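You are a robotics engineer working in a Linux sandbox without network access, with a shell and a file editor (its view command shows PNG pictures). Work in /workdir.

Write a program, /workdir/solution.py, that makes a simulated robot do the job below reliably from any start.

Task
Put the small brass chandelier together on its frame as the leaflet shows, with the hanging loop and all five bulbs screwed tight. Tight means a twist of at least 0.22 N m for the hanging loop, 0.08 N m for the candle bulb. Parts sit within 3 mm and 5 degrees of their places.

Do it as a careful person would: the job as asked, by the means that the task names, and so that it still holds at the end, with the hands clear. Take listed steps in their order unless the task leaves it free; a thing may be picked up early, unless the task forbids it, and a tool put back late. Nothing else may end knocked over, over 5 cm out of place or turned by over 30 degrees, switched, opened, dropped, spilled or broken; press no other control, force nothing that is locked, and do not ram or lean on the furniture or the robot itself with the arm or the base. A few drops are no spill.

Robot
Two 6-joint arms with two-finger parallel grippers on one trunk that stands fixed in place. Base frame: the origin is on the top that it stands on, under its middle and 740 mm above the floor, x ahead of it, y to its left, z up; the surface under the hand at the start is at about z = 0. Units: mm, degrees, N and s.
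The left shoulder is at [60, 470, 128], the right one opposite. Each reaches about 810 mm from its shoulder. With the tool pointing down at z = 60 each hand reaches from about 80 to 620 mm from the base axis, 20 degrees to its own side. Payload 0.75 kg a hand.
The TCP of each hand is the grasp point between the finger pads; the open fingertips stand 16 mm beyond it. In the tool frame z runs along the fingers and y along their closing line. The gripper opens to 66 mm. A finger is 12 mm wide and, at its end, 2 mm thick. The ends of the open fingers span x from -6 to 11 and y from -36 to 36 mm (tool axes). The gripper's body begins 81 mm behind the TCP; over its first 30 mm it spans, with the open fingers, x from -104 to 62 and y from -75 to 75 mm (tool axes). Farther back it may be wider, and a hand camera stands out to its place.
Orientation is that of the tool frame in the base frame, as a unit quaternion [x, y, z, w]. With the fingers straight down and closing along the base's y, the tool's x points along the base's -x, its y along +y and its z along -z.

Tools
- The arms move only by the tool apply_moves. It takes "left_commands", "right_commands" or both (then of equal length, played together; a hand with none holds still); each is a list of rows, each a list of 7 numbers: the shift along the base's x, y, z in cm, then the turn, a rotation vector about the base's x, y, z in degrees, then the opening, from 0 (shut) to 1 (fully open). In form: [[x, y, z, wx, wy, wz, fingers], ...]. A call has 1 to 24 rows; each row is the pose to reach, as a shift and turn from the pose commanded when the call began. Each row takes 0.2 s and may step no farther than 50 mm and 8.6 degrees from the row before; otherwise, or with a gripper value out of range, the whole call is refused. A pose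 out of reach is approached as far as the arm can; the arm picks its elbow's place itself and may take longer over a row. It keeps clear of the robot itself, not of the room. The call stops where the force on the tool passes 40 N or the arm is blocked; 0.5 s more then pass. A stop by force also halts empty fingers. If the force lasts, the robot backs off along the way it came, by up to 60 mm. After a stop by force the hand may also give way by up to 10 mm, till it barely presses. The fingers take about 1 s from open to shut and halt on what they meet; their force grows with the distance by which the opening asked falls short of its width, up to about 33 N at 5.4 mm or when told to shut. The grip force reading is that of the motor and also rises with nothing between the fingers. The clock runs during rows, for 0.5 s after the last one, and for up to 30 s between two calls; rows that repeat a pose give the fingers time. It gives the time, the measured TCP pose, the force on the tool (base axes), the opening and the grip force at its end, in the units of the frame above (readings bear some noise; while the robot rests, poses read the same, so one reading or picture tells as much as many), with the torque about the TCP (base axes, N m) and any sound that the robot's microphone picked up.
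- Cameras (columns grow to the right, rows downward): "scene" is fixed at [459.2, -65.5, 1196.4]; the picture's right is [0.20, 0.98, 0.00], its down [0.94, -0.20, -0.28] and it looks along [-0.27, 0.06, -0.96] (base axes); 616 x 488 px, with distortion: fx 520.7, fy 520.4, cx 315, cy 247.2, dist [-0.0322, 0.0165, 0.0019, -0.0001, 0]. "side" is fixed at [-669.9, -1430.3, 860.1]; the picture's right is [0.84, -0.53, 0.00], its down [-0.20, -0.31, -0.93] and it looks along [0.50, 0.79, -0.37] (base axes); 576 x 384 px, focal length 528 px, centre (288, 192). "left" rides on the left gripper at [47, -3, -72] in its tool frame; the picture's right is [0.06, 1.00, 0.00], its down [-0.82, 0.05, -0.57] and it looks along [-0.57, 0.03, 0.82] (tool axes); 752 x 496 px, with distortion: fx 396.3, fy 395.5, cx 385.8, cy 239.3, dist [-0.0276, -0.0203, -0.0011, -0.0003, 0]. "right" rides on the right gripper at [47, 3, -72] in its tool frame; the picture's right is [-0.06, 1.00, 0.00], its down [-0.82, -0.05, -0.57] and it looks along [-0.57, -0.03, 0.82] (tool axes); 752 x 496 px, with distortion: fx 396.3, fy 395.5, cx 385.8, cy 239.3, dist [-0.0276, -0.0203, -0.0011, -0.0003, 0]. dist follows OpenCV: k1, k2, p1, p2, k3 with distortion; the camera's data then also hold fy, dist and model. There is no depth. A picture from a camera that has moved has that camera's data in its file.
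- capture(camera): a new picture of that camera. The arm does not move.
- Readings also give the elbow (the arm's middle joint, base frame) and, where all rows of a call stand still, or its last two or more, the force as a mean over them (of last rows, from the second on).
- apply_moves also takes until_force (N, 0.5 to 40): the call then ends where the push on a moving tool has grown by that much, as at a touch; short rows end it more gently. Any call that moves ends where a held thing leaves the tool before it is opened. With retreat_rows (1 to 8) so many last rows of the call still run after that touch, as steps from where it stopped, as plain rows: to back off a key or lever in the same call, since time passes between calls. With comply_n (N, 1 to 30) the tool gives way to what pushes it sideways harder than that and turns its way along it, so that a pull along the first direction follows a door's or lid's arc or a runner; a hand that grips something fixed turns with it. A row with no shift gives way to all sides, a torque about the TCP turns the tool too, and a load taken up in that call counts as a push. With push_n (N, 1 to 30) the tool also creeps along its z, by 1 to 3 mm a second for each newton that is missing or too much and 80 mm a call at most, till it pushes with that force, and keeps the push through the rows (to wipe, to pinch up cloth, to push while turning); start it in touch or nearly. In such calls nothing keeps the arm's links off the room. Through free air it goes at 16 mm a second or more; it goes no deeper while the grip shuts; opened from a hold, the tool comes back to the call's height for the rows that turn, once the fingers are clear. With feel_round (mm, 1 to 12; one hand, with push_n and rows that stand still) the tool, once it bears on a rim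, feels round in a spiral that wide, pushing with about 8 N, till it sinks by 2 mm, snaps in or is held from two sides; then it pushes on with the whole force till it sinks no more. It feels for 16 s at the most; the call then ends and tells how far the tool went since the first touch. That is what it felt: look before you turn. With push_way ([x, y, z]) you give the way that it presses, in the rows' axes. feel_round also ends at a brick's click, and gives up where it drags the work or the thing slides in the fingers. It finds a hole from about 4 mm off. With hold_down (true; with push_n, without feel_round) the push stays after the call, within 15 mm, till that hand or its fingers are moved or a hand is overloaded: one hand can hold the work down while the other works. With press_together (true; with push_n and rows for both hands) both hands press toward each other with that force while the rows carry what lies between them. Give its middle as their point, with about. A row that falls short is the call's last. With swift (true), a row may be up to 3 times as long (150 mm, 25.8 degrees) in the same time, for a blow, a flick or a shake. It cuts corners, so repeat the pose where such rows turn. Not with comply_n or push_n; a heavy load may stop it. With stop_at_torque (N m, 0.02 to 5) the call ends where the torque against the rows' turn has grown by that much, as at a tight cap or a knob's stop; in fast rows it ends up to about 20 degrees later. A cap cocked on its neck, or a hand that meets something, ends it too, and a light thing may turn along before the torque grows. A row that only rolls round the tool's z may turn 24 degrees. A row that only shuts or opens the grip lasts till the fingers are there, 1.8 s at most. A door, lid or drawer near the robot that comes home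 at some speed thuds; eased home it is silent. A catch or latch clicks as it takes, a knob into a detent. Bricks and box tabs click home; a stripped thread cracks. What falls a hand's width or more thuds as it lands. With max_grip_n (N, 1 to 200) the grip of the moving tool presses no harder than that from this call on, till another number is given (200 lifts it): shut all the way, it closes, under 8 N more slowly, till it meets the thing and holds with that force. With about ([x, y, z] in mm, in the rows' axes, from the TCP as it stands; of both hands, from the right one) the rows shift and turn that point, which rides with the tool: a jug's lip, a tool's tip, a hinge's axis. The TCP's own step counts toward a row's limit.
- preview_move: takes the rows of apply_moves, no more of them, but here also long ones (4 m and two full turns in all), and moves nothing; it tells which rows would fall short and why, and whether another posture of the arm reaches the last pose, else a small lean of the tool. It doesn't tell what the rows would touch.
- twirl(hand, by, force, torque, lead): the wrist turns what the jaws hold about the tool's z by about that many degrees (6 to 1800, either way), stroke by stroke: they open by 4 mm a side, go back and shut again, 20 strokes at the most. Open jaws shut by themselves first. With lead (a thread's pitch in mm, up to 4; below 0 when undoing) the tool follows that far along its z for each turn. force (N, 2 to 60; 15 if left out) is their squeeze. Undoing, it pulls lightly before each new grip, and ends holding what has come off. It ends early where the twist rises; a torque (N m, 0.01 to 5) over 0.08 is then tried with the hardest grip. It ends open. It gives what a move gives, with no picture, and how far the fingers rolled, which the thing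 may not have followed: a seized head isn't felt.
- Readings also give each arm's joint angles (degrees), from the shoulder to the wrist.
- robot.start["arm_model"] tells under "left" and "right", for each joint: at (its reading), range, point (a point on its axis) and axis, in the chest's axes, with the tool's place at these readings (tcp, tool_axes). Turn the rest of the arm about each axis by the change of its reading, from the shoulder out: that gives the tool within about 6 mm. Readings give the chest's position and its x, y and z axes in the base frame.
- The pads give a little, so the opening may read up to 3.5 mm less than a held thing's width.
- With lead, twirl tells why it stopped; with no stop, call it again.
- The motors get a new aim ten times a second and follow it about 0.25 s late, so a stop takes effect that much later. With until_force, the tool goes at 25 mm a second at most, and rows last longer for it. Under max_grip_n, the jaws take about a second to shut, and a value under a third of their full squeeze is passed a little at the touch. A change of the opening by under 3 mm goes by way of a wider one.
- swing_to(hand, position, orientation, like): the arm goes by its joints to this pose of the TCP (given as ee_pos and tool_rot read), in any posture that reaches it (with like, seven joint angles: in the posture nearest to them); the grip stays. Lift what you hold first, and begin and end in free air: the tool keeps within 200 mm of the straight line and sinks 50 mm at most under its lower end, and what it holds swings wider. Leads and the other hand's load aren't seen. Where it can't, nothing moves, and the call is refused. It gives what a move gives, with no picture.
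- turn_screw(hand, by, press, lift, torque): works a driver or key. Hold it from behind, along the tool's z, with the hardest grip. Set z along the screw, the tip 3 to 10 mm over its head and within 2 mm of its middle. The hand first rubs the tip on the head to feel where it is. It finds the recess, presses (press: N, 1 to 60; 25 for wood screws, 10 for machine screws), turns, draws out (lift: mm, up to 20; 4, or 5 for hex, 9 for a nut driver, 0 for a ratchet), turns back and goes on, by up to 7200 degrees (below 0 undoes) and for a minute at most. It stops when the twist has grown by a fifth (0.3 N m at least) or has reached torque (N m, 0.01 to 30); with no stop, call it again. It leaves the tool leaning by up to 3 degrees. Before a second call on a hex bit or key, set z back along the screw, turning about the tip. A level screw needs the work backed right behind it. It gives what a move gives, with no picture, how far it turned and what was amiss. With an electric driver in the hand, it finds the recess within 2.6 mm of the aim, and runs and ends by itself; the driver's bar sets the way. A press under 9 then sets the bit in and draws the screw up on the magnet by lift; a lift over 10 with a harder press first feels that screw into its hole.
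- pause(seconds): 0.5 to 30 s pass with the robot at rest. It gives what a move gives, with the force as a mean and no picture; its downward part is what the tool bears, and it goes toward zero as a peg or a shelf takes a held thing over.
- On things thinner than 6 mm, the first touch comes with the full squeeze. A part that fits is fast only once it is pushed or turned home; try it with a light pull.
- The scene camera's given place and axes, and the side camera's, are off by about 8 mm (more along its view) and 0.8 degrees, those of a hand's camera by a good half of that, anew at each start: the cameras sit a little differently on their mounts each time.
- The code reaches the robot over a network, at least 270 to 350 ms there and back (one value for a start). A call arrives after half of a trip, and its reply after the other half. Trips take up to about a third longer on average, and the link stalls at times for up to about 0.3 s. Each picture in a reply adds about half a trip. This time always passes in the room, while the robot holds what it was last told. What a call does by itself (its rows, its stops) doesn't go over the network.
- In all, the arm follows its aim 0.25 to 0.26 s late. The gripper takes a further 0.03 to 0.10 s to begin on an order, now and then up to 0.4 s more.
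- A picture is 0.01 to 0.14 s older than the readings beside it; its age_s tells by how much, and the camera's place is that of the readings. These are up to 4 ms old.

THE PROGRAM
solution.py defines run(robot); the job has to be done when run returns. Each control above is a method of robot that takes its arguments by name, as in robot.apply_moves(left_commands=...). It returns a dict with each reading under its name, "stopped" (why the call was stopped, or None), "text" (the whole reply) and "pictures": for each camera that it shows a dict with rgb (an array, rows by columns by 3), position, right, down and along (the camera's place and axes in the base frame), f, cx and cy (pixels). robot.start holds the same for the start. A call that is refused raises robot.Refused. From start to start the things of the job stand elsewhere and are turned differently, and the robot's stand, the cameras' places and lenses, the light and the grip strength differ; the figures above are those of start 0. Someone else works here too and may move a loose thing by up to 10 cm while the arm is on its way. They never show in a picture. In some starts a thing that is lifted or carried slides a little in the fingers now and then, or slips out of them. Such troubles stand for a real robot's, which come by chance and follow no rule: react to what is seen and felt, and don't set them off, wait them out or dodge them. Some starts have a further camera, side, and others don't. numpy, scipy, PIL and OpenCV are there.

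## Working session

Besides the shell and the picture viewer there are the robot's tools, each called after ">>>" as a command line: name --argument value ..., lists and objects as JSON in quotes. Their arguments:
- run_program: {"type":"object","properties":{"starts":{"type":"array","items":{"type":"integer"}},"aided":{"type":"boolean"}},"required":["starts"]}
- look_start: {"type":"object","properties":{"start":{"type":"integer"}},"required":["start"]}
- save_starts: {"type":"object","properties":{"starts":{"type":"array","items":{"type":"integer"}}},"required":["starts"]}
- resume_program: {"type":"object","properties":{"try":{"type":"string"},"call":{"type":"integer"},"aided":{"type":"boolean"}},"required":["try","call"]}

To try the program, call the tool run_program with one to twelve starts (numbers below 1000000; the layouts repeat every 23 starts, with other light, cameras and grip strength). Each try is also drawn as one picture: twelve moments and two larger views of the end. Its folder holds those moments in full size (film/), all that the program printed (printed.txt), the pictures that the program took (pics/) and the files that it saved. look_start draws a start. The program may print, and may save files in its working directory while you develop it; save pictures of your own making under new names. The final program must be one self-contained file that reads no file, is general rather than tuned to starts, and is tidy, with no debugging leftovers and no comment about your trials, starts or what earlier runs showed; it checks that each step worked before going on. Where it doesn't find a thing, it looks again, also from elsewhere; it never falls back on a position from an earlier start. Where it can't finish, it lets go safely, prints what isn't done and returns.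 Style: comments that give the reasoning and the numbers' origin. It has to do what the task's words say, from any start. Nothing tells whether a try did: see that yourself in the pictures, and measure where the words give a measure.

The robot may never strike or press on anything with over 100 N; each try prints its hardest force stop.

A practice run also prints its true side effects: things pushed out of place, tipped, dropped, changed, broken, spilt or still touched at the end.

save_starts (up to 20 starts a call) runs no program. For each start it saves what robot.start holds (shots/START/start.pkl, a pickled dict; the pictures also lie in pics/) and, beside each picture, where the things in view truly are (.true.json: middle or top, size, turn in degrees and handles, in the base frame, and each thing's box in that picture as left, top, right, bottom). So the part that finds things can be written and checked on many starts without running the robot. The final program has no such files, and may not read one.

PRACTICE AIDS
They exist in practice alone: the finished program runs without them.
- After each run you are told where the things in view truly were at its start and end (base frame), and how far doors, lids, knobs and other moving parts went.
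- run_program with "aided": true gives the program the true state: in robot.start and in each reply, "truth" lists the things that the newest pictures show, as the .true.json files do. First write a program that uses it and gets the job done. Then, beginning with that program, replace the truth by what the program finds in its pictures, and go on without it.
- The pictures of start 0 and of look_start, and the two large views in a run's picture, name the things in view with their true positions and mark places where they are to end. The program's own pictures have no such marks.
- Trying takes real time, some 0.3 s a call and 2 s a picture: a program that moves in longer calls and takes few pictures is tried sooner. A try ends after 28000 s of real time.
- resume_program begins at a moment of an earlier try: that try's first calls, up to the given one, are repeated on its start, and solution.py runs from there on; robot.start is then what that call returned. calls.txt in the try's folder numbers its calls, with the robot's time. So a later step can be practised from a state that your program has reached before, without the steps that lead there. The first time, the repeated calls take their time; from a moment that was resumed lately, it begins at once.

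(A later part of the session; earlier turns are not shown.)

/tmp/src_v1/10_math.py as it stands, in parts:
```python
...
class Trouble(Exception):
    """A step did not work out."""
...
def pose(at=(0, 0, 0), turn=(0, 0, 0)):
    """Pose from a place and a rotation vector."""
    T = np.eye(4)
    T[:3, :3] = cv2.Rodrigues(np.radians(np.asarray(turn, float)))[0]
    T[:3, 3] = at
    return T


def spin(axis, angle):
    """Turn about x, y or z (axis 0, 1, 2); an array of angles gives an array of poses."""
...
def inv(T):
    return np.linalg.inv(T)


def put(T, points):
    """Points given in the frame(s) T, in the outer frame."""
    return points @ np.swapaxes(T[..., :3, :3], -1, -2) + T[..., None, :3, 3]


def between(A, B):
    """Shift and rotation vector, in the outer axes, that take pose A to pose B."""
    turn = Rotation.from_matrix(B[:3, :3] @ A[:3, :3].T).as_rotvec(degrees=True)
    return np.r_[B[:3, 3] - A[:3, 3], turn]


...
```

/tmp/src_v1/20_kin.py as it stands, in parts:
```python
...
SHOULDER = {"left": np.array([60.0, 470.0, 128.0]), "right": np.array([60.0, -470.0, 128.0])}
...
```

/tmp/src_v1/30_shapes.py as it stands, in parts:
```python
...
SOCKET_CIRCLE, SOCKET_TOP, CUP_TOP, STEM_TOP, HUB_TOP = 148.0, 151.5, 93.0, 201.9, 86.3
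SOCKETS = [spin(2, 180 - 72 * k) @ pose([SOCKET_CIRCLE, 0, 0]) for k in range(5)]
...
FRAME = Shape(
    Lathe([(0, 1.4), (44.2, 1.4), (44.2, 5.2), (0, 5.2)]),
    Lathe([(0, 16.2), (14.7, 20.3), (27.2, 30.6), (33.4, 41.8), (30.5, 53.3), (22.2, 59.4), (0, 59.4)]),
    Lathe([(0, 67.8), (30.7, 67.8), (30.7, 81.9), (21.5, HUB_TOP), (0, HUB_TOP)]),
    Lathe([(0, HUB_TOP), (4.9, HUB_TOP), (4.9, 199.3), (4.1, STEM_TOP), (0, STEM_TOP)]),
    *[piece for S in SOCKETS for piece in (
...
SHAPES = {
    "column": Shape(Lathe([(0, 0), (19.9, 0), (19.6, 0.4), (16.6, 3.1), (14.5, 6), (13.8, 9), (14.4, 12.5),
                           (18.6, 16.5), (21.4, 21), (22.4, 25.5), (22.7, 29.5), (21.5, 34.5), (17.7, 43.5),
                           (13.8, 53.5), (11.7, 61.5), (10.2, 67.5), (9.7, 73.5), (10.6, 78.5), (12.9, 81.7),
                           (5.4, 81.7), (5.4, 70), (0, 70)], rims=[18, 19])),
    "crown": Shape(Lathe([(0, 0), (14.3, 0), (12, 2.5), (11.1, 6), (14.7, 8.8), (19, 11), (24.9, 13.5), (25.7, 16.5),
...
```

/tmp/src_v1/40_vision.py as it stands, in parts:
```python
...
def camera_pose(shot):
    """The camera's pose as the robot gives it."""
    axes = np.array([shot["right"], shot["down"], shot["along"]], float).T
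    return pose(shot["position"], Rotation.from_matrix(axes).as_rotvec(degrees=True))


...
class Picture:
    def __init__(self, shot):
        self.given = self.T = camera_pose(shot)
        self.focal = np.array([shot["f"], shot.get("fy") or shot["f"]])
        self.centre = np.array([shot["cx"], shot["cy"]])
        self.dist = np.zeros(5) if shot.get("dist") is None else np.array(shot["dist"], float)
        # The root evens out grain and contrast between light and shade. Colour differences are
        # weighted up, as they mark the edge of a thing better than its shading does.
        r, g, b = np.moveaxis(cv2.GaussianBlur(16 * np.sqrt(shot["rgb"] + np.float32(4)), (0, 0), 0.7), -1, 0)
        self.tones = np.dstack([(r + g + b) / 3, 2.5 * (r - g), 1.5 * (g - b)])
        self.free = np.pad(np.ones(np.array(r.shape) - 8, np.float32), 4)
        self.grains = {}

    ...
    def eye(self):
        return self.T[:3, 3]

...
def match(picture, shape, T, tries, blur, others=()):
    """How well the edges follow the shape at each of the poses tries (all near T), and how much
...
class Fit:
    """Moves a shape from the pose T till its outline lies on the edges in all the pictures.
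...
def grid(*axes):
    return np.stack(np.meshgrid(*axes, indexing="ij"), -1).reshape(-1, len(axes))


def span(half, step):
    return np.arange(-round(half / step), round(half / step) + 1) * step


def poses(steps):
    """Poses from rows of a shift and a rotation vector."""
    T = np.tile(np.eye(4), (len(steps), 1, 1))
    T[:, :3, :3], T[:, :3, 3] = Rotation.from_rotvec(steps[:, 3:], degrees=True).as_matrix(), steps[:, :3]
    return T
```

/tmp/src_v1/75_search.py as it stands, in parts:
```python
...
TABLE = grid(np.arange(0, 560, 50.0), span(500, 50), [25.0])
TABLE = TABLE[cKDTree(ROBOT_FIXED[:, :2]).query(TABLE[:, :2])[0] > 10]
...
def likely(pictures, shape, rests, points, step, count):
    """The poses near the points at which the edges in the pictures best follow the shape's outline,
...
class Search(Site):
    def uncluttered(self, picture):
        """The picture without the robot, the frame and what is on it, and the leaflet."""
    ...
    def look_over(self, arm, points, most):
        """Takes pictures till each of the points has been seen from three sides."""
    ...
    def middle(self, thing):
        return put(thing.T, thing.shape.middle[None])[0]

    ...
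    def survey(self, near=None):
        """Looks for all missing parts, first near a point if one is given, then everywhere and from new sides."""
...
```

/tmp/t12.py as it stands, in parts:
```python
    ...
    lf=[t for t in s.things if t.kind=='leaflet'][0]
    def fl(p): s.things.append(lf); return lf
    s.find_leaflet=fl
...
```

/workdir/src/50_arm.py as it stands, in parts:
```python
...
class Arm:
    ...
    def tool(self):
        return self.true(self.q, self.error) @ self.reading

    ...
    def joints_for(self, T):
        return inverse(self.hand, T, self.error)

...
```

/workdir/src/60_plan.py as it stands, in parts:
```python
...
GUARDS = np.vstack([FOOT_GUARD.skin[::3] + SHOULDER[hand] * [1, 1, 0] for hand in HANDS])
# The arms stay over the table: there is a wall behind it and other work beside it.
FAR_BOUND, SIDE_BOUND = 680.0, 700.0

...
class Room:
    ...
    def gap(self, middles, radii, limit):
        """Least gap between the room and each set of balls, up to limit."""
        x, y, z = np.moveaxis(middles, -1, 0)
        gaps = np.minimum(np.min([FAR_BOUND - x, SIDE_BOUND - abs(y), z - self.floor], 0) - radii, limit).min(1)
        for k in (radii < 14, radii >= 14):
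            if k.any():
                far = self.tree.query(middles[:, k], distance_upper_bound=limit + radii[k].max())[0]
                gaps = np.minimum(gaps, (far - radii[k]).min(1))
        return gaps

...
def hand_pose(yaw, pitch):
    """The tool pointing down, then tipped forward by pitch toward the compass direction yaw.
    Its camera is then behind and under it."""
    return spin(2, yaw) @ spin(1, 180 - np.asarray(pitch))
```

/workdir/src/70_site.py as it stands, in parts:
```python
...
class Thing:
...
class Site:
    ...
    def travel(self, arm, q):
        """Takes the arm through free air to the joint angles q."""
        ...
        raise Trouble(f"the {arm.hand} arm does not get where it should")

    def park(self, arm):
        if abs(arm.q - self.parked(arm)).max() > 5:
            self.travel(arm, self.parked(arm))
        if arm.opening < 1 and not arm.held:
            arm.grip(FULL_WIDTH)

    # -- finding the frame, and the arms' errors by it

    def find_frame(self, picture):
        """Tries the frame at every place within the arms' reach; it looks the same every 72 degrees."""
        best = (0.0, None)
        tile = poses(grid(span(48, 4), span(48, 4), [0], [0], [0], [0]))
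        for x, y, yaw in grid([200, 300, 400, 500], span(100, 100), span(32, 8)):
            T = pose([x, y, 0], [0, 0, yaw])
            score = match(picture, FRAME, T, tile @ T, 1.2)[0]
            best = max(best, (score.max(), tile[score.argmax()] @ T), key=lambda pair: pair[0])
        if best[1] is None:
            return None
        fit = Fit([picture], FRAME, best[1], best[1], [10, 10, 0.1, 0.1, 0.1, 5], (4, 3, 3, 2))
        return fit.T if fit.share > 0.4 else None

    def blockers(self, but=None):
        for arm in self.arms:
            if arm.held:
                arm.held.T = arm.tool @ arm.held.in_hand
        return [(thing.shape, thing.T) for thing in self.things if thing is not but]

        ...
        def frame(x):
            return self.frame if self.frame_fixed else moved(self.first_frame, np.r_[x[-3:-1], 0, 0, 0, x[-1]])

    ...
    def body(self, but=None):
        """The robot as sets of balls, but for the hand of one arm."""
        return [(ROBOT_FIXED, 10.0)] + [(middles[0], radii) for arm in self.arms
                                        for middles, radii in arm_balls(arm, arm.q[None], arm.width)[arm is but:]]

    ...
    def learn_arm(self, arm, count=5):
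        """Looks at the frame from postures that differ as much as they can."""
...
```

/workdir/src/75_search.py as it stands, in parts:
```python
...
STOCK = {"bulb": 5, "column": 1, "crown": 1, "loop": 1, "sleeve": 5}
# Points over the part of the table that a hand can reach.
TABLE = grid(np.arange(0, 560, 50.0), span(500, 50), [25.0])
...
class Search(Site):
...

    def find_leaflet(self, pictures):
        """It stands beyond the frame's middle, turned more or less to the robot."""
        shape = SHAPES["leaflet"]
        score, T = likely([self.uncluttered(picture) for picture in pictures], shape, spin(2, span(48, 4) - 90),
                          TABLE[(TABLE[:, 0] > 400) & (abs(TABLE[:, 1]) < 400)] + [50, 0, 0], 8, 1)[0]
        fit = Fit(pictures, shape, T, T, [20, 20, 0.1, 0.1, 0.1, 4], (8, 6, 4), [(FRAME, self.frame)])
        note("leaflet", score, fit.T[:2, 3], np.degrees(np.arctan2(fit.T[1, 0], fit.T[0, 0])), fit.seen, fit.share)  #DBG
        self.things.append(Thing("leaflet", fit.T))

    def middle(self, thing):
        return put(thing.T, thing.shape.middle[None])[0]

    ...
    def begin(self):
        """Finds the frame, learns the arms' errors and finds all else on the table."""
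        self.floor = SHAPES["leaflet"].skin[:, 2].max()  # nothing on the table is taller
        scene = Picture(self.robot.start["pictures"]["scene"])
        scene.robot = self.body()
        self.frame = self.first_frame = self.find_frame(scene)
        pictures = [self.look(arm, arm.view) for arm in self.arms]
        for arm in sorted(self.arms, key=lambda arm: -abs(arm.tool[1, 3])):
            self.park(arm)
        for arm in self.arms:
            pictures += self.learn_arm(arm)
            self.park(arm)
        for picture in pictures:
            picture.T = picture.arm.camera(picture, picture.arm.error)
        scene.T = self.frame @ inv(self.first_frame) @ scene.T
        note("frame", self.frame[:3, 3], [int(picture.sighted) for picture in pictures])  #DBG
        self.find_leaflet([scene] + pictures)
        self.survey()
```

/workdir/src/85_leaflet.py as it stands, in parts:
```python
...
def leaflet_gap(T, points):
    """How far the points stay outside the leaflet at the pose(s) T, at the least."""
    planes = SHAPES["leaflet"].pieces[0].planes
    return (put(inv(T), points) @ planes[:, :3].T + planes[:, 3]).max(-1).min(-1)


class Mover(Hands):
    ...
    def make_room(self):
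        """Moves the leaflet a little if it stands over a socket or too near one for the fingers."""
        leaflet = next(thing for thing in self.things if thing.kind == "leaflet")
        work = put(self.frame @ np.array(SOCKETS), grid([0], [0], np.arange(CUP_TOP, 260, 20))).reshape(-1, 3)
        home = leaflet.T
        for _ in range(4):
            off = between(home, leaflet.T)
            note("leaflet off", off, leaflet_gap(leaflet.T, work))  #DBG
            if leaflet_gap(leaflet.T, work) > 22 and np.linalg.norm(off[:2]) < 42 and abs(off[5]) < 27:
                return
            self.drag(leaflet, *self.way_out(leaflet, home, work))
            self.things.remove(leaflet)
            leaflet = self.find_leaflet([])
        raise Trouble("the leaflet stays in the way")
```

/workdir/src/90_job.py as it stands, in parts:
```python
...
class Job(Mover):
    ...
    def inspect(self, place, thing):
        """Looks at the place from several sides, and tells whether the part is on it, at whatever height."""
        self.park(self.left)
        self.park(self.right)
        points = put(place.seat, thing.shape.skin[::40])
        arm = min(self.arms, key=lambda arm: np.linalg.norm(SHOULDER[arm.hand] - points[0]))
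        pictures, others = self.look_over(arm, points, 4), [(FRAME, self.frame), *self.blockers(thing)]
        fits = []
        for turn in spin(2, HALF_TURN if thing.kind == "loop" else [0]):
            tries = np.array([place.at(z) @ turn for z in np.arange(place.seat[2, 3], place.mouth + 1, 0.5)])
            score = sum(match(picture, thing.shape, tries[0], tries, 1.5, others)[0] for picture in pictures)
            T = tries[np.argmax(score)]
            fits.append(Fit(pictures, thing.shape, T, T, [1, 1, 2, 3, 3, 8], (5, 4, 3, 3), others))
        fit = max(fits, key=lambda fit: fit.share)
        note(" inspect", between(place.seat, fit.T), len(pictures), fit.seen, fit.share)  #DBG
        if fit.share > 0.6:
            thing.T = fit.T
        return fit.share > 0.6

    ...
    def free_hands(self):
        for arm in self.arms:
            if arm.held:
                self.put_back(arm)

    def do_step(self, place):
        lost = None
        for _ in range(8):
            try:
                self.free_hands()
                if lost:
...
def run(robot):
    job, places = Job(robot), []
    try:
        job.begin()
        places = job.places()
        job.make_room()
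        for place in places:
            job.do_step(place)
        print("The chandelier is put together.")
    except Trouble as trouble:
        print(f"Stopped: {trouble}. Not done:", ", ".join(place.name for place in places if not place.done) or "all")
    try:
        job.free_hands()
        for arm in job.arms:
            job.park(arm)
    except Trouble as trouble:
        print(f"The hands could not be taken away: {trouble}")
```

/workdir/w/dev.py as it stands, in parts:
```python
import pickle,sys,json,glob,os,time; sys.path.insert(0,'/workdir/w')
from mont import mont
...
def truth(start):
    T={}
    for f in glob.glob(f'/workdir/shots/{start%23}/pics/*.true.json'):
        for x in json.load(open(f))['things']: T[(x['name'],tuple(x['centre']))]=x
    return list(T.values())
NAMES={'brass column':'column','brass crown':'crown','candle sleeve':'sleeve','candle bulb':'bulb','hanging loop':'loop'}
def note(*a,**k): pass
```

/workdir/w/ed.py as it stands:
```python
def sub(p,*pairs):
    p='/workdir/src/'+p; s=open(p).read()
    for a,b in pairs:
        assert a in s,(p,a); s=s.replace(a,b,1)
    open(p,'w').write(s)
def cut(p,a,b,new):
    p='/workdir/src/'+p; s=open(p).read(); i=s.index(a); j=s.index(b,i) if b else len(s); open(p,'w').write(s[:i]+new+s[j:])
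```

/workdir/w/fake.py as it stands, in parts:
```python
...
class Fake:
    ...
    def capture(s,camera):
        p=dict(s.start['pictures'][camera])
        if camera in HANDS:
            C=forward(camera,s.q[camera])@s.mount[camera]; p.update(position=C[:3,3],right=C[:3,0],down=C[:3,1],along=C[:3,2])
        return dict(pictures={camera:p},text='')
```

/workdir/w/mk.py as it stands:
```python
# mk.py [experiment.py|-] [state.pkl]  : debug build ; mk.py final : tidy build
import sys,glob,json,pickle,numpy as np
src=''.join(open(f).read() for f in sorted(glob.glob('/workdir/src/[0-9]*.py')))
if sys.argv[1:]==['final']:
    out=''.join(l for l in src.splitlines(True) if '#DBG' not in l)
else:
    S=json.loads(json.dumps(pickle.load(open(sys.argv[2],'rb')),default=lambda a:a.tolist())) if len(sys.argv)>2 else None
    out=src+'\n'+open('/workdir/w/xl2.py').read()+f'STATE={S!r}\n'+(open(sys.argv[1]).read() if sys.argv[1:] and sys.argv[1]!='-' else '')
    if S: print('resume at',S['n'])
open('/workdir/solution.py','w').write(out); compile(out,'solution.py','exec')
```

View /tmp/a.png

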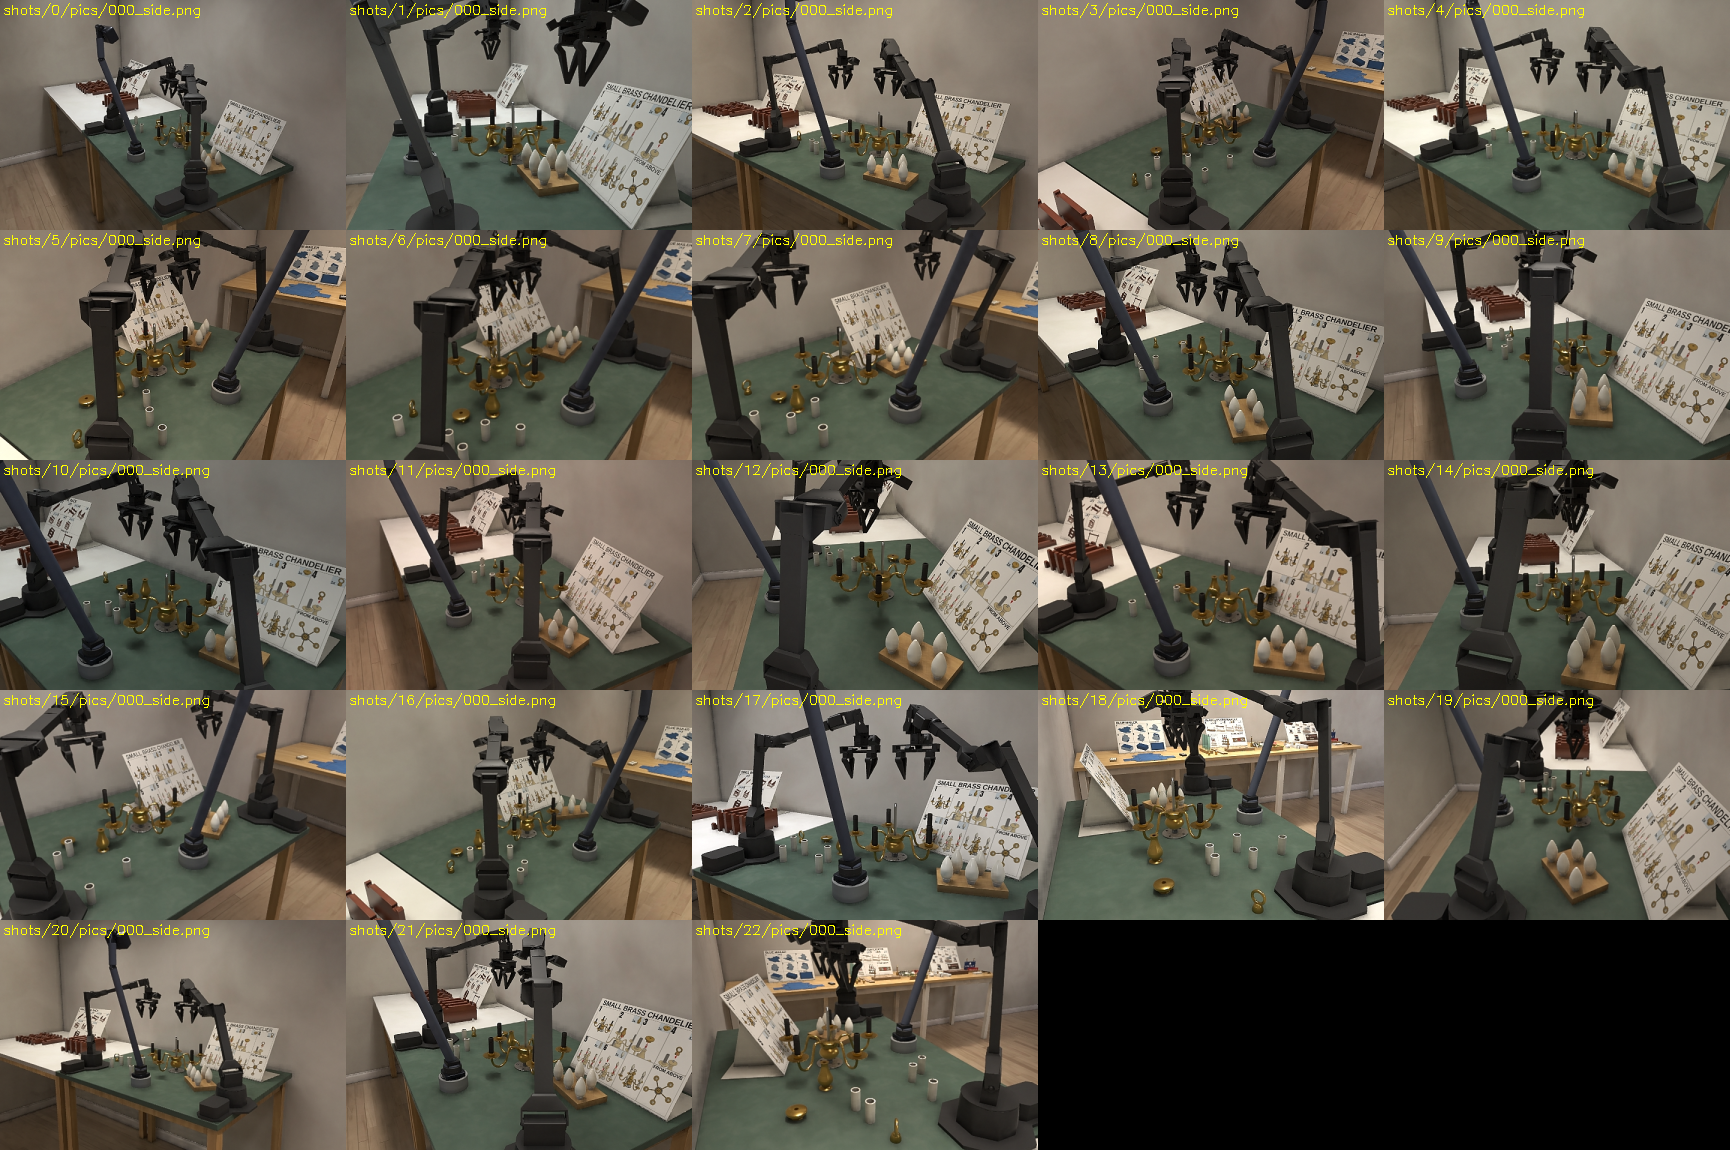

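```bash
cd /workdir; export OMP_NUM_THREADS=1; cat > /tmp/t14.py <<'E'
import sys; sys.path.insert(0,'/workdir/w')
from fake import *
for st in map(int,sys.argv[1:]):
    s=Job(Fake(st)); s.frame=pose([350 if st in(9,12) else 300,10,0]); s.floor=0; s.margin=lambda a:20
    for t in truth(st):
        k=NAMES.get(t['name'],t['name'].split()[-1]); c=np.array(t['centre']); yaw=t['yaw']
        if abs(c[1])>540 or k not in SHAPES: continue
        s.things.append(Thing(k,pose([c[0],c[1],8 if k=='bulb' else 0],[0,0,yaw])))
    leaflet=[t for t in s.things if t.kind=='leaflet'][0]; home=leaflet.T
    work = put(s.frame @ np.array(SOCKETS), grid([0], [0], np.arange(CUP_TOP, 260, 20))).reshape(-1, 3)
    fr=put(s.frame, FRAME.skin[::10]); oth=np.vstack([put(T, shape.skin[::20]) for shape, T in s.blockers(leaflet)])
    print(st,'now',leaflet_gap(home,work),leaflet_gap(home,fr),leaflet_gap(home,oth))
    if st not in (7,15): continue
    for M in (33,38):
      for turn in (-25,-22,-16,-11,-5,0,5,11):
        steps = grid(span(M, 2.5), span(M, 2.5), [0], [0], [0], [turn]); steps=steps[np.linalg.norm(steps[:, :2], axis=1) <= M]
        G=home@poses(steps); w=np.array([[leaflet_gap(T,work),leaflet_gap(T,fr),leaflet_gap(T,oth)] for T in G])
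        k=np.min([w[:,0],w[:,1]+32,w[:,2]+25],0).argmax(); print('  ',M,steps[k,[0,1,5]],w[k])
E
python3 /tmp/t14.py $(seq 0 22)
```

```text
0 now 69.16983788336154 38.45341217682896 58.06062440049908
1 now 69.54201993088878 38.898753282045234 28.744949592897314
2 now 66.70511902635036 35.82040899489682 212.7643238360853
3 now 53.83595269512361 23.015131853435832 33.20244931001805
4 now 71.45541166524367 40.52962832874145 102.1659569795369
5 now 81.30243125348173 50.34331818046931 35.37389254639588
6 now 35.4570736561176 5.075349633988964 86.62297919945203
7 now -8.046640006635442 -37.56645681386706 26.098719242229834
   33 [ 12.5  30.  -25. ] [39.52  8.51 83.03]
   33 [ 12.5  30.  -22. ] [30.41 -0.59 86.2 ]
   33 [ 32.5  -5.  -16. ] [24.   -7.49 65.35]
   33 [ 32.5  -5.  -11. ] [26.12 -5.01 52.81]
   33 [32.5 -5.  -5. ] [26.29 -4.1  36.38]
   33 [32.5 -5.   0. ] [24.45 -5.07 21.64]
   33 [32.5  5.   5. ] [21.7  -6.92 14.96]
   33 [ 20. -25.  11.] [ 16.67 -11.25  -8.79]
   38 [ 12.5  35.  -25. ] [43.56 12.55 87.07]
   38 [ 12.5  35.  -22. ] [34.54  3.54 90.33]
   38 [ 37.5  -5.  -16. ] [28.8  -2.68 66.58]
   38 [ 37.5  -5.  -11. ] [31.03 -0.1  53.66]
   38 [37.5 -5.  -5. ] [31.27  0.88 36.77]
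   38 [37.5  2.5  0. ] [29.45 -0.07 28.33]
   38 [37.5  5.   5. ] [26.69 -1.94 14.58]
   38 [37.5  5.  11. ] [20.99 -7.54  2.  ]
8 now 57.438110932038796 26.598214328124726 164.21108507609142
9 now 35.58147631375 5.0937233576164545 55.031735222206976
10 now 71.85844605898185 41.19250601355728 59.32293113889128
11 now 61.561803306882894 30.60269023387049 42.51549525909044
12 now 68.33054398181002 37.66460393638545 31.653969098926666
13 now 32.96928424931714 1.9845951608936474 87.62102199376267
14 now 62.99853609788502 32.177715256197246 57.14773762260336
15 now -43.743046326497655 -60.29800276732327 166.98774900118158
   33 [ 12.5  30.  -25. ] [ 46.64  15.63 135.87]
   33 [ 12.5  30.  -22. ] [ 39.69   8.7  124.  ]
   33 [  5.   32.5 -16. ] [ 25.41  -5.3  135.43]
   33 [  5.   32.5 -11. ] [ 13.29 -17.5  151.88]
   33 [ 5.  32.5 -5. ] [ -1.83 -32.66 167.8 ]
   33 [32.5 -5.   0. ] [-14.18 -42.91 162.53]
   33 [32.5  5.   5. ] [-14.45 -43.08 162.71]
   33 [ 12.5 -30.   11. ] [-12.88 -44.52 122.57]
   38 [ 12.5  35.  -25. ] [ 50.68  19.67 139.91]
   38 [ 12.5  35.  -22. ] [ 43.82  12.84 125.31]
   38 [  5.   37.5 -16. ] [ 29.69  -1.02 134.05]
   38 [  5.   37.5 -11. ] [ 17.66 -13.13 150.93]
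   38 [ 5.  37.5 -5. ] [  2.61 -28.23 167.37]
   38 [37.5 -5.   0. ] [ -9.18 -38.5  162.53]
   38 [37.5  5.   5. ] [ -9.47 -38.1  162.33]
   38 [  5.  -37.5  11. ] [ -7.08 -40.37 117.28]
16 now 70.29735834616218 39.31266925773869 44.536216481884196
17 now 45.24121429736209 14.427762731922456 38.08588496226088
18 now 45.38623405348278 14.74296740463923 53.23259209954594
19 now 70.7144740961821 39.95539810722512 80.16550475610276
20 now 80.9304158592308 49.97130278621839 141.51216386343248
21 now 71.47508232594794 40.681204424939395 34.60361909668815
22 now 41.74798529366481 10.838260171933257 47.31455733472299
```

```bash
cd /workdir; export OMP_NUM_THREADS=1; cat > /tmp/e1.py <<'E'
import sys; sys.path.insert(0,'/workdir/w')
from ed import *
sub('60_plan.py',("""# The arms stay over the table: there is a wall behind it and other work beside it.
FAR_BOUND, SIDE_BOUND = 680.0, 700.0""","""# The arms stay near the table: there is a wall behind it and other work to its left.
FAR_BOUND, LEFT_BOUND, RIGHT_BOUND = 680.0, 700.0, -850.0"""),
("FAR_BOUND - x, SIDE_BOUND - abs(y), z","FAR_BOUND - x, LEFT_BOUND - y, y - RIGHT_BOUND, z"))
sub('70_site.py',("""    # -- finding the frame, and the arms' errors by it
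""","""    def park_both(self):
        for arm in sorted(self.arms, key=lambda arm: -abs(arm.tool[1, 3])):
            self.park(arm)

    # -- finding the frame, and the arms' errors by it

    def overviews(self):
        \"\"\"Pictures of the table's middle, as many as are asked for: by the fixed cameras, then by each hand.\"\"\"
        self.park_both()
        for camera in [name for name in ("scene", "side") if name in self.robot.start["pictures"]]:
            picture = Picture(self.robot.capture(camera=camera)["pictures"][camera])
            picture.robot = self.body()
            yield picture
        for arm, side in zip(self.arms, (1, -1)):
            self.travel(arm, arm.joints_for(pose([190, 150 * side, 360]) @ hand_pose(-50 * side, -5)))
            picture = arm.picture()
            picture.robot = self.body(arm)
            self.park(arm)
            yield picture
"""))
cut('70_site.py',"    def find_frame(self, picture):","    def blockers(",'''    def find_frame(self):
        """Tries the frame at every place within the arms' reach; it looks the same every 72 degrees.
        Returns the picture that shows it."""
        tile = poses(grid(span(48, 4), span(48, 4), [0], [0], [0], [0]))
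        for picture in self.overviews():
            found = []
            for x, y, yaw in grid([200, 300, 400, 500], span(100, 100), span(32, 8)):
                T = pose([x, y, 0], [0, 0, yaw])
                score = match(picture, FRAME, T, tile @ T, 1.2 if picture.arm is None else 2.5)[0]
                found.append((score.max(), tile[score.argmax()] @ T))
            T = max(found, key=lambda pair: pair[0])[1]
            # A hand's camera may be turned by some degrees, which shows as a lean of the frame.
            lean = 0.1 if picture.arm is None else 4
            fit = Fit([picture], FRAME, T, T, [10, 10, 4 * lean, lean, lean, 5], (5, 4, 4, 3, 3, 2))
            note("overview", fit.T[:3, 3], between(np.eye(4), fit.T)[3:], fit.seen, fit.share)  #DBG
            if fit.share > 0.4 and fit.hits > 50:
                self.frame = self.first_frame = pose([*fit.T[:2, 3], 0], [0, 0, between(np.eye(4), fit.T)[5]])
                return picture
        raise Trouble("the frame is not found")

''')
sub('40_vision.py',("""        self.given = self.T = camera_pose(shot)
""","""        self.given = self.T = camera_pose(shot)
        self.arm = None
"""))
cut('75_search.py',"    def find_leaflet(","    def middle(",'''    def find_leaflet(self, pictures=()):
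        """It stands beyond the frame's middle, turned more or less to the robot."""
        shape, points = SHAPES["leaflet"], TABLE[(TABLE[:, 0] > 400) & (abs(TABLE[:, 1]) < 400)]
        for _ in range(3):
            if pictures:
                views = [self.uncluttered(picture) for picture in pictures]
                score, T = likely(views, shape, spin(2, span(48, 4) - 90), points + [50, 0, 0], 8, 1)[0]
                fit = Fit(pictures, shape, T, T, [20, 20, 0.1, 0.1, 0.1, 4], (8, 6, 4), [(FRAME, self.frame)])
                note("leaflet", score, fit.T[:2, 3], np.degrees(np.arctan2(fit.T[1, 0], fit.T[0, 0])), fit.seen, fit.share)  #DBG
                if fit.share > 0.35 and fit.hits > 100:
                    self.things.append(Thing("leaflet", fit.T))
                    return self.things[-1]
            self.floor = TALLEST
            pictures = [*pictures, *self.look_round(points + [0, 0, 100], 3)]
            self.floor = 0.0
        raise Trouble("the leaflet is not found")

''')
sub('75_search.py',("""    def find_leaflet(""",'''    def look_round(self, points, most):
        """Each hand looks over those of the points that lie on its side."""
        pictures = []
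        self.park_both()
        for arm in self.arms:
            own = points[points[:, 1] * SHOULDER[arm.hand][1] >= 0]
            if len(own) > len(points) / 5:
                pictures += self.look_over(arm, own, most)
                self.park(arm)
        return pictures

    def find_leaflet('''),
("""            for arm in self.arms:
                self.park(arm)
            self.floor = SHAPES["bulb"].skin[:, 2].max() + 10  # the tallest loose part, in its holder
            for arm in self.arms:
                own = points[points[:, 1] * SHOULDER[arm.hand][1] >= 0]
                if len(own) > len(points) / 5:
                    pictures = pictures[-20:] + self.look_over(arm, own, 7)
                    self.park(arm)
""","""            self.park_both()
            self.floor = SHAPES["bulb"].skin[:, 2].max() + 10  # the tallest loose part, in its holder
            pictures = pictures[-14:] + self.look_round(points, 7)
"""),
("""# Points over the part""","""TALLEST = SHAPES["leaflet"].skin[:, 2].max()  # of all on the table
# Points over the part"""))
cut('75_search.py','''        self.floor = SHAPES["leaflet"].skin''',None,'''        self.floor = TALLEST
        overview, pictures = self.find_frame(), []
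        for arm in self.arms:
            pictures += self.learn_arm(arm)
            self.park(arm)
        for picture in pictures:
            picture.T = picture.arm.camera(picture, picture.arm.error)
        overview.T = self.frame @ inv(self.first_frame) @ overview.T
        note("frame", self.frame[:3, 3], [int(picture.sighted) for picture in pictures])  #DBG
        self.find_leaflet([overview, *pictures])
        self.survey()
''')
sub('85_leaflet.py',("self.find_leaflet([])","self.find_leaflet()"))
sub('90_job.py',("""        self.park(self.left)
        self.park(self.right)
""","""        self.park_both()
"""),("""        for arm in job.arms:
            job.park(arm)
""","""        job.park_both()
"""))
E
python3 /tmp/e1.py; sed -i 's/def fl(p)/def fl(p=())/' /tmp/t12.py; time python3 /tmp/t12.py 15 7
cat > /tmp/t15.py <<'E'
import sys; sys.path.insert(0,'/workdir/w')
from fake import *
import dev; dev.note=lambda *a,**k: print('  ',*[round(x,2) if isinstance(x,float) else x for x in a],end='')
for st in map(int,sys.argv[1:]):
    s=Job(Fake(st)); 
    for cam in ('scene','side','left','right'):
        p=Picture(s.robot.start['pictures'][cam]) if cam in('scene','side') else getattr(s,cam).view
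        s.overviews=lambda:[p]
        print(st,cam,end='')
        try: s.find_frame(); print(' ok')
        except Trouble: print(' --')
E
time python3 /tmp/t15.py 0 1 2 3 7 9 12 15 17 18
```

```text
   leaflet off [0. 0. 0. 0. 0. 0.] -43.74
   leaflet way 100 [ 30.51  -9.89   0.     0.     0.   -22.  ] 38.96 7.97
   leaflet grip right [185.   -55.14  82.19] [-0.94 -0.16 -0.3 ] [ 0.34 -0.43 -0.84] 12.28
    shut 0.0 [ 0.5   0.76 -0.69 -0.1  -0.29  0.  ]
   leaflet off [ 30.51  -9.89   0.     0.     0.   -22.  ] 38.96
   GRIP sleeve 1 left [ 77. 209.   0.] up 1.0 pitch 40.0 depth 6.0 score 40.35
   GRIP bulb 3 right [  65. -173.    8.] up 1.0 pitch 20.0 depth 6.0 score 43.0
    stroke 157.5 right 150.0 20
   leaflet off [0. 0. 0. 0. 0. 0.] -8.05
   leaflet way 40 [ 30.33 -10.42   0.     0.     0.   -22.  ] 29.68 -1.32
   leaflet grip right [185.   -55.14  82.19] [-0.94 -0.16 -0.3 ] [ 0.34 -0.43 -0.84] 12.47
    shut 0.0 [ 0.31  0.31 -0.45 -0.04 -0.26  0.02]
   leaflet off [ 30.33 -10.42   0.     0.     0.   -22.  ] 29.68
   GRIP sleeve 1 left [ 57. 260.   0.] up 1.0 pitch 40.0 depth 6.0 score 40.35
   GRIP bulb 3 right [ 178. -296.    8.] up 1.0 pitch 20.0 depth 6.0 score 43.0
    stroke 157.5 right 150.0 20
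0 scene   overview [297.48  20.99   0.03] [0.   0.01 0.02] 402 0.8 ok
0 side   overview [276.4  -15.04  -0.01] [ 0.    0.   -0.06] 253 0.81 ok
0 left   overview [308.23  20.28  -1.35] [ 0.09 -0.57 -0.83] 688 0.51 ok
0 right   overview [304.83  -3.32  -1.4 ] [ 0.1  -0.47  0.52] 661 0.42 ok
1 scene   overview [311.5    7.89   0.04] [ 0.01 -0.   -0.74] 387 0.88 ok
1 side   overview [315.99  50.85   0.08] [ 0.01 -0.01 -0.56] 463 0.7 ok
1 left   overview [298.36  26.32  -7.51] [-0.82 -0.58 -0.33] 462 0.45 ok
1 right   overview [ 236.07 -149.75   -1.46] [-1.33 -0.97 -9.45] 101 0.28 --
2 scene   overview [310.29  26.69   0.01] [ 0.01  0.   -0.21] 354 0.79 ok
2 side   overview [307.59  -4.53  -0.04] [-0.   0.  -0.5] 303 0.89 ok
2 left   overview [312.3   28.98   0.64] [0.42 0.15 0.07] 538 0.31 --
2 right   overview [291.8    0.07  -3.24] [-0.06  0.32  8.04] 587 0.33 --
3 scene   overview [305.03   4.51   0.05] [-0.01 -0.02  0.32] 432 0.91 ok
3 side   overview [309.4   12.33   0.02] [-0.   -0.    0.11] 328 0.85 ok
3 left   overview [307.15  -7.92   2.67] [-0.95  0.    0.71] 454 0.38 --
3 right   overview [295.69  -4.02  -1.36] [0.34 0.06 0.42] 627 0.33 --
7 scene   overview [301.36   3.83  -0.01] [-0.   -0.   -0.08] 344 0.89 ok
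7 side   overview [303.24  20.08  -0.08] [0.01 0.   0.4 ] 409 0.92 ok
7 left   overview [281.69 -10.92   2.29] [-0.72  0.71 -0.54] 298 0.46 ok
7 right   overview [ 283.92 -144.07   -0.86] [  0.01   0.09 -23.78] 128 0.41 ok
9 scene   overview [336.22  -4.55  -0.02] [-0.    0.   -0.34] 359 0.75 ok
9 side   overview [363.1   38.18   0.04] [ 0.01 -0.02  0.05] 402 0.64 ok
9 left   overview [348.26  13.92   0.86] [-1.11 -0.32  0.8 ] 574 0.56 ok
9 right   overview [353.76  -7.64  -1.46] [ 0.19 -0.42  8.01] 729 0.3 --
12 scene   overview [364.3    5.03   0.03] [-0.   -0.01  0.3 ] 329 0.8 ok
12 side   overview [344.74  14.59   0.12] [ 0.02 -0.    0.45] 457 0.92 ok
12 left   overview [349.73  13.16  -3.98] [ 0.79 -0.15  0.23] 734 0.97 ok
12 right   overview [360.71  25.31   0.41] [ 0.81 -0.99  0.6 ] 586 0.33 --
15 scene   overview [307.22   4.37  -0.01] [-0.   -0.    0.16] 391 0.85 ok
15 side   overview [297.31   4.15  -0.03] [-0.    0.   -0.44] 366 0.88 ok
15 left   overview [314.02  14.61  -0.28] [-0.3  -0.83  0.04] 496 0.44 ok
15 right   overview [ 472.37 -149.98    0.28] [-0.81  0.37 31.41] 126 0.25 --
17 scene   overview [303.27  10.51   0.04] [ 0.   -0.01 -0.18] 479 0.75 ok
17 side   overview [310.54   7.     0.11] [-0.   -0.01 -0.03] 378 0.89 ok
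17 left   overview [304.63  24.85   0.48] [0.95 0.91 1.54] 678 0.74 ok
17 right   overview [300.42  10.19   5.32] [ 0.14 -0.57  0.67] 602 0.95 ok
18 scene   overview [299.59 -11.83  -0.  ] [-0.03 -0.    0.19] 432 0.88 ok
18 side   overview [296.51   7.71  -0.15] [0.01 0.   0.16] 430 0.9 ok
18 left   overview [291.22   8.49   1.14] [ 0.29  0.51 -0.41] 454 0.43 ok
18 right   overview [278.    -7.64   1.32] [0.6  1.18 7.78] 573 0.45 ok
real	0m28.701s
user	0m28.135s
sys	0m0.521s

real	3m41.666s
user	3m40.843s
sys	0m0.652s
```

```bash
cd /workdir; export OMP_NUM_THREADS=1; cat > /tmp/e1.py <<'E'
import sys; sys.path.insert(0,'/workdir/w')
from ed import *
cut('70_site.py',"        for picture in self.overviews():","            note(\"overview\"",'''        for picture in self.overviews():
            # A hand's camera is nearer and may be turned by some degrees, which shows as a lean of the frame.
            blur, lean, reaches = (1.2, 0.1, (4, 3, 3, 2)) if picture.arm is None else (2.5, 4, range(12, 1, -1))
            found = []
            for x, y, yaw in grid([200, 300, 400, 500], span(100, 100), span(32, 8)):
                T = pose([x, y, 0], [0, 0, yaw])
                score = match(picture, FRAME, T, tile @ T, blur)[0]
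                found.append((score.max(), tile[score.argmax()] @ T))
            T = max(found, key=lambda pair: pair[0])[1]
            fit = Fit([picture], FRAME, T, T, [10, 10, 4 * lean, lean, lean, 5], reaches)
''')
sub('70_site.py',("fit.share > 0.4 and fit.hits > 50","fit.share > 0.55 and fit.hits > 80"))
E
python3 /tmp/e1.py; sed -i "s/for cam in ('scene','side','left','right')/for cam in ('left','right')/" /tmp/t15.py; python3 /tmp/t15.py 0 2 3; python3 w/mk.py
```

```text
0 left   overview [307.89  21.7   -2.71] [ 1.28 -1.07 -1.25] 689 0.96 ok
0 right   overview [298.53  -9.02   7.1 ] [-1.7  -0.28  2.09] 653 0.95 ok
2 left   overview [316.97  26.76  -7.19] [ 0.41 -0.82  1.1 ] 552 0.39 --
2 right   overview [297.14   3.71 -12.58] [-0.53  0.58  4.41] 616 0.98 ok
3 left   overview [303.67  -7.55   8.32] [-2.77  0.71  2.24] 434 0.96 ok
3 right   overview [289.25  -8.74   2.77] [-1.78  1.51  2.03] 617 0.96 ok
```

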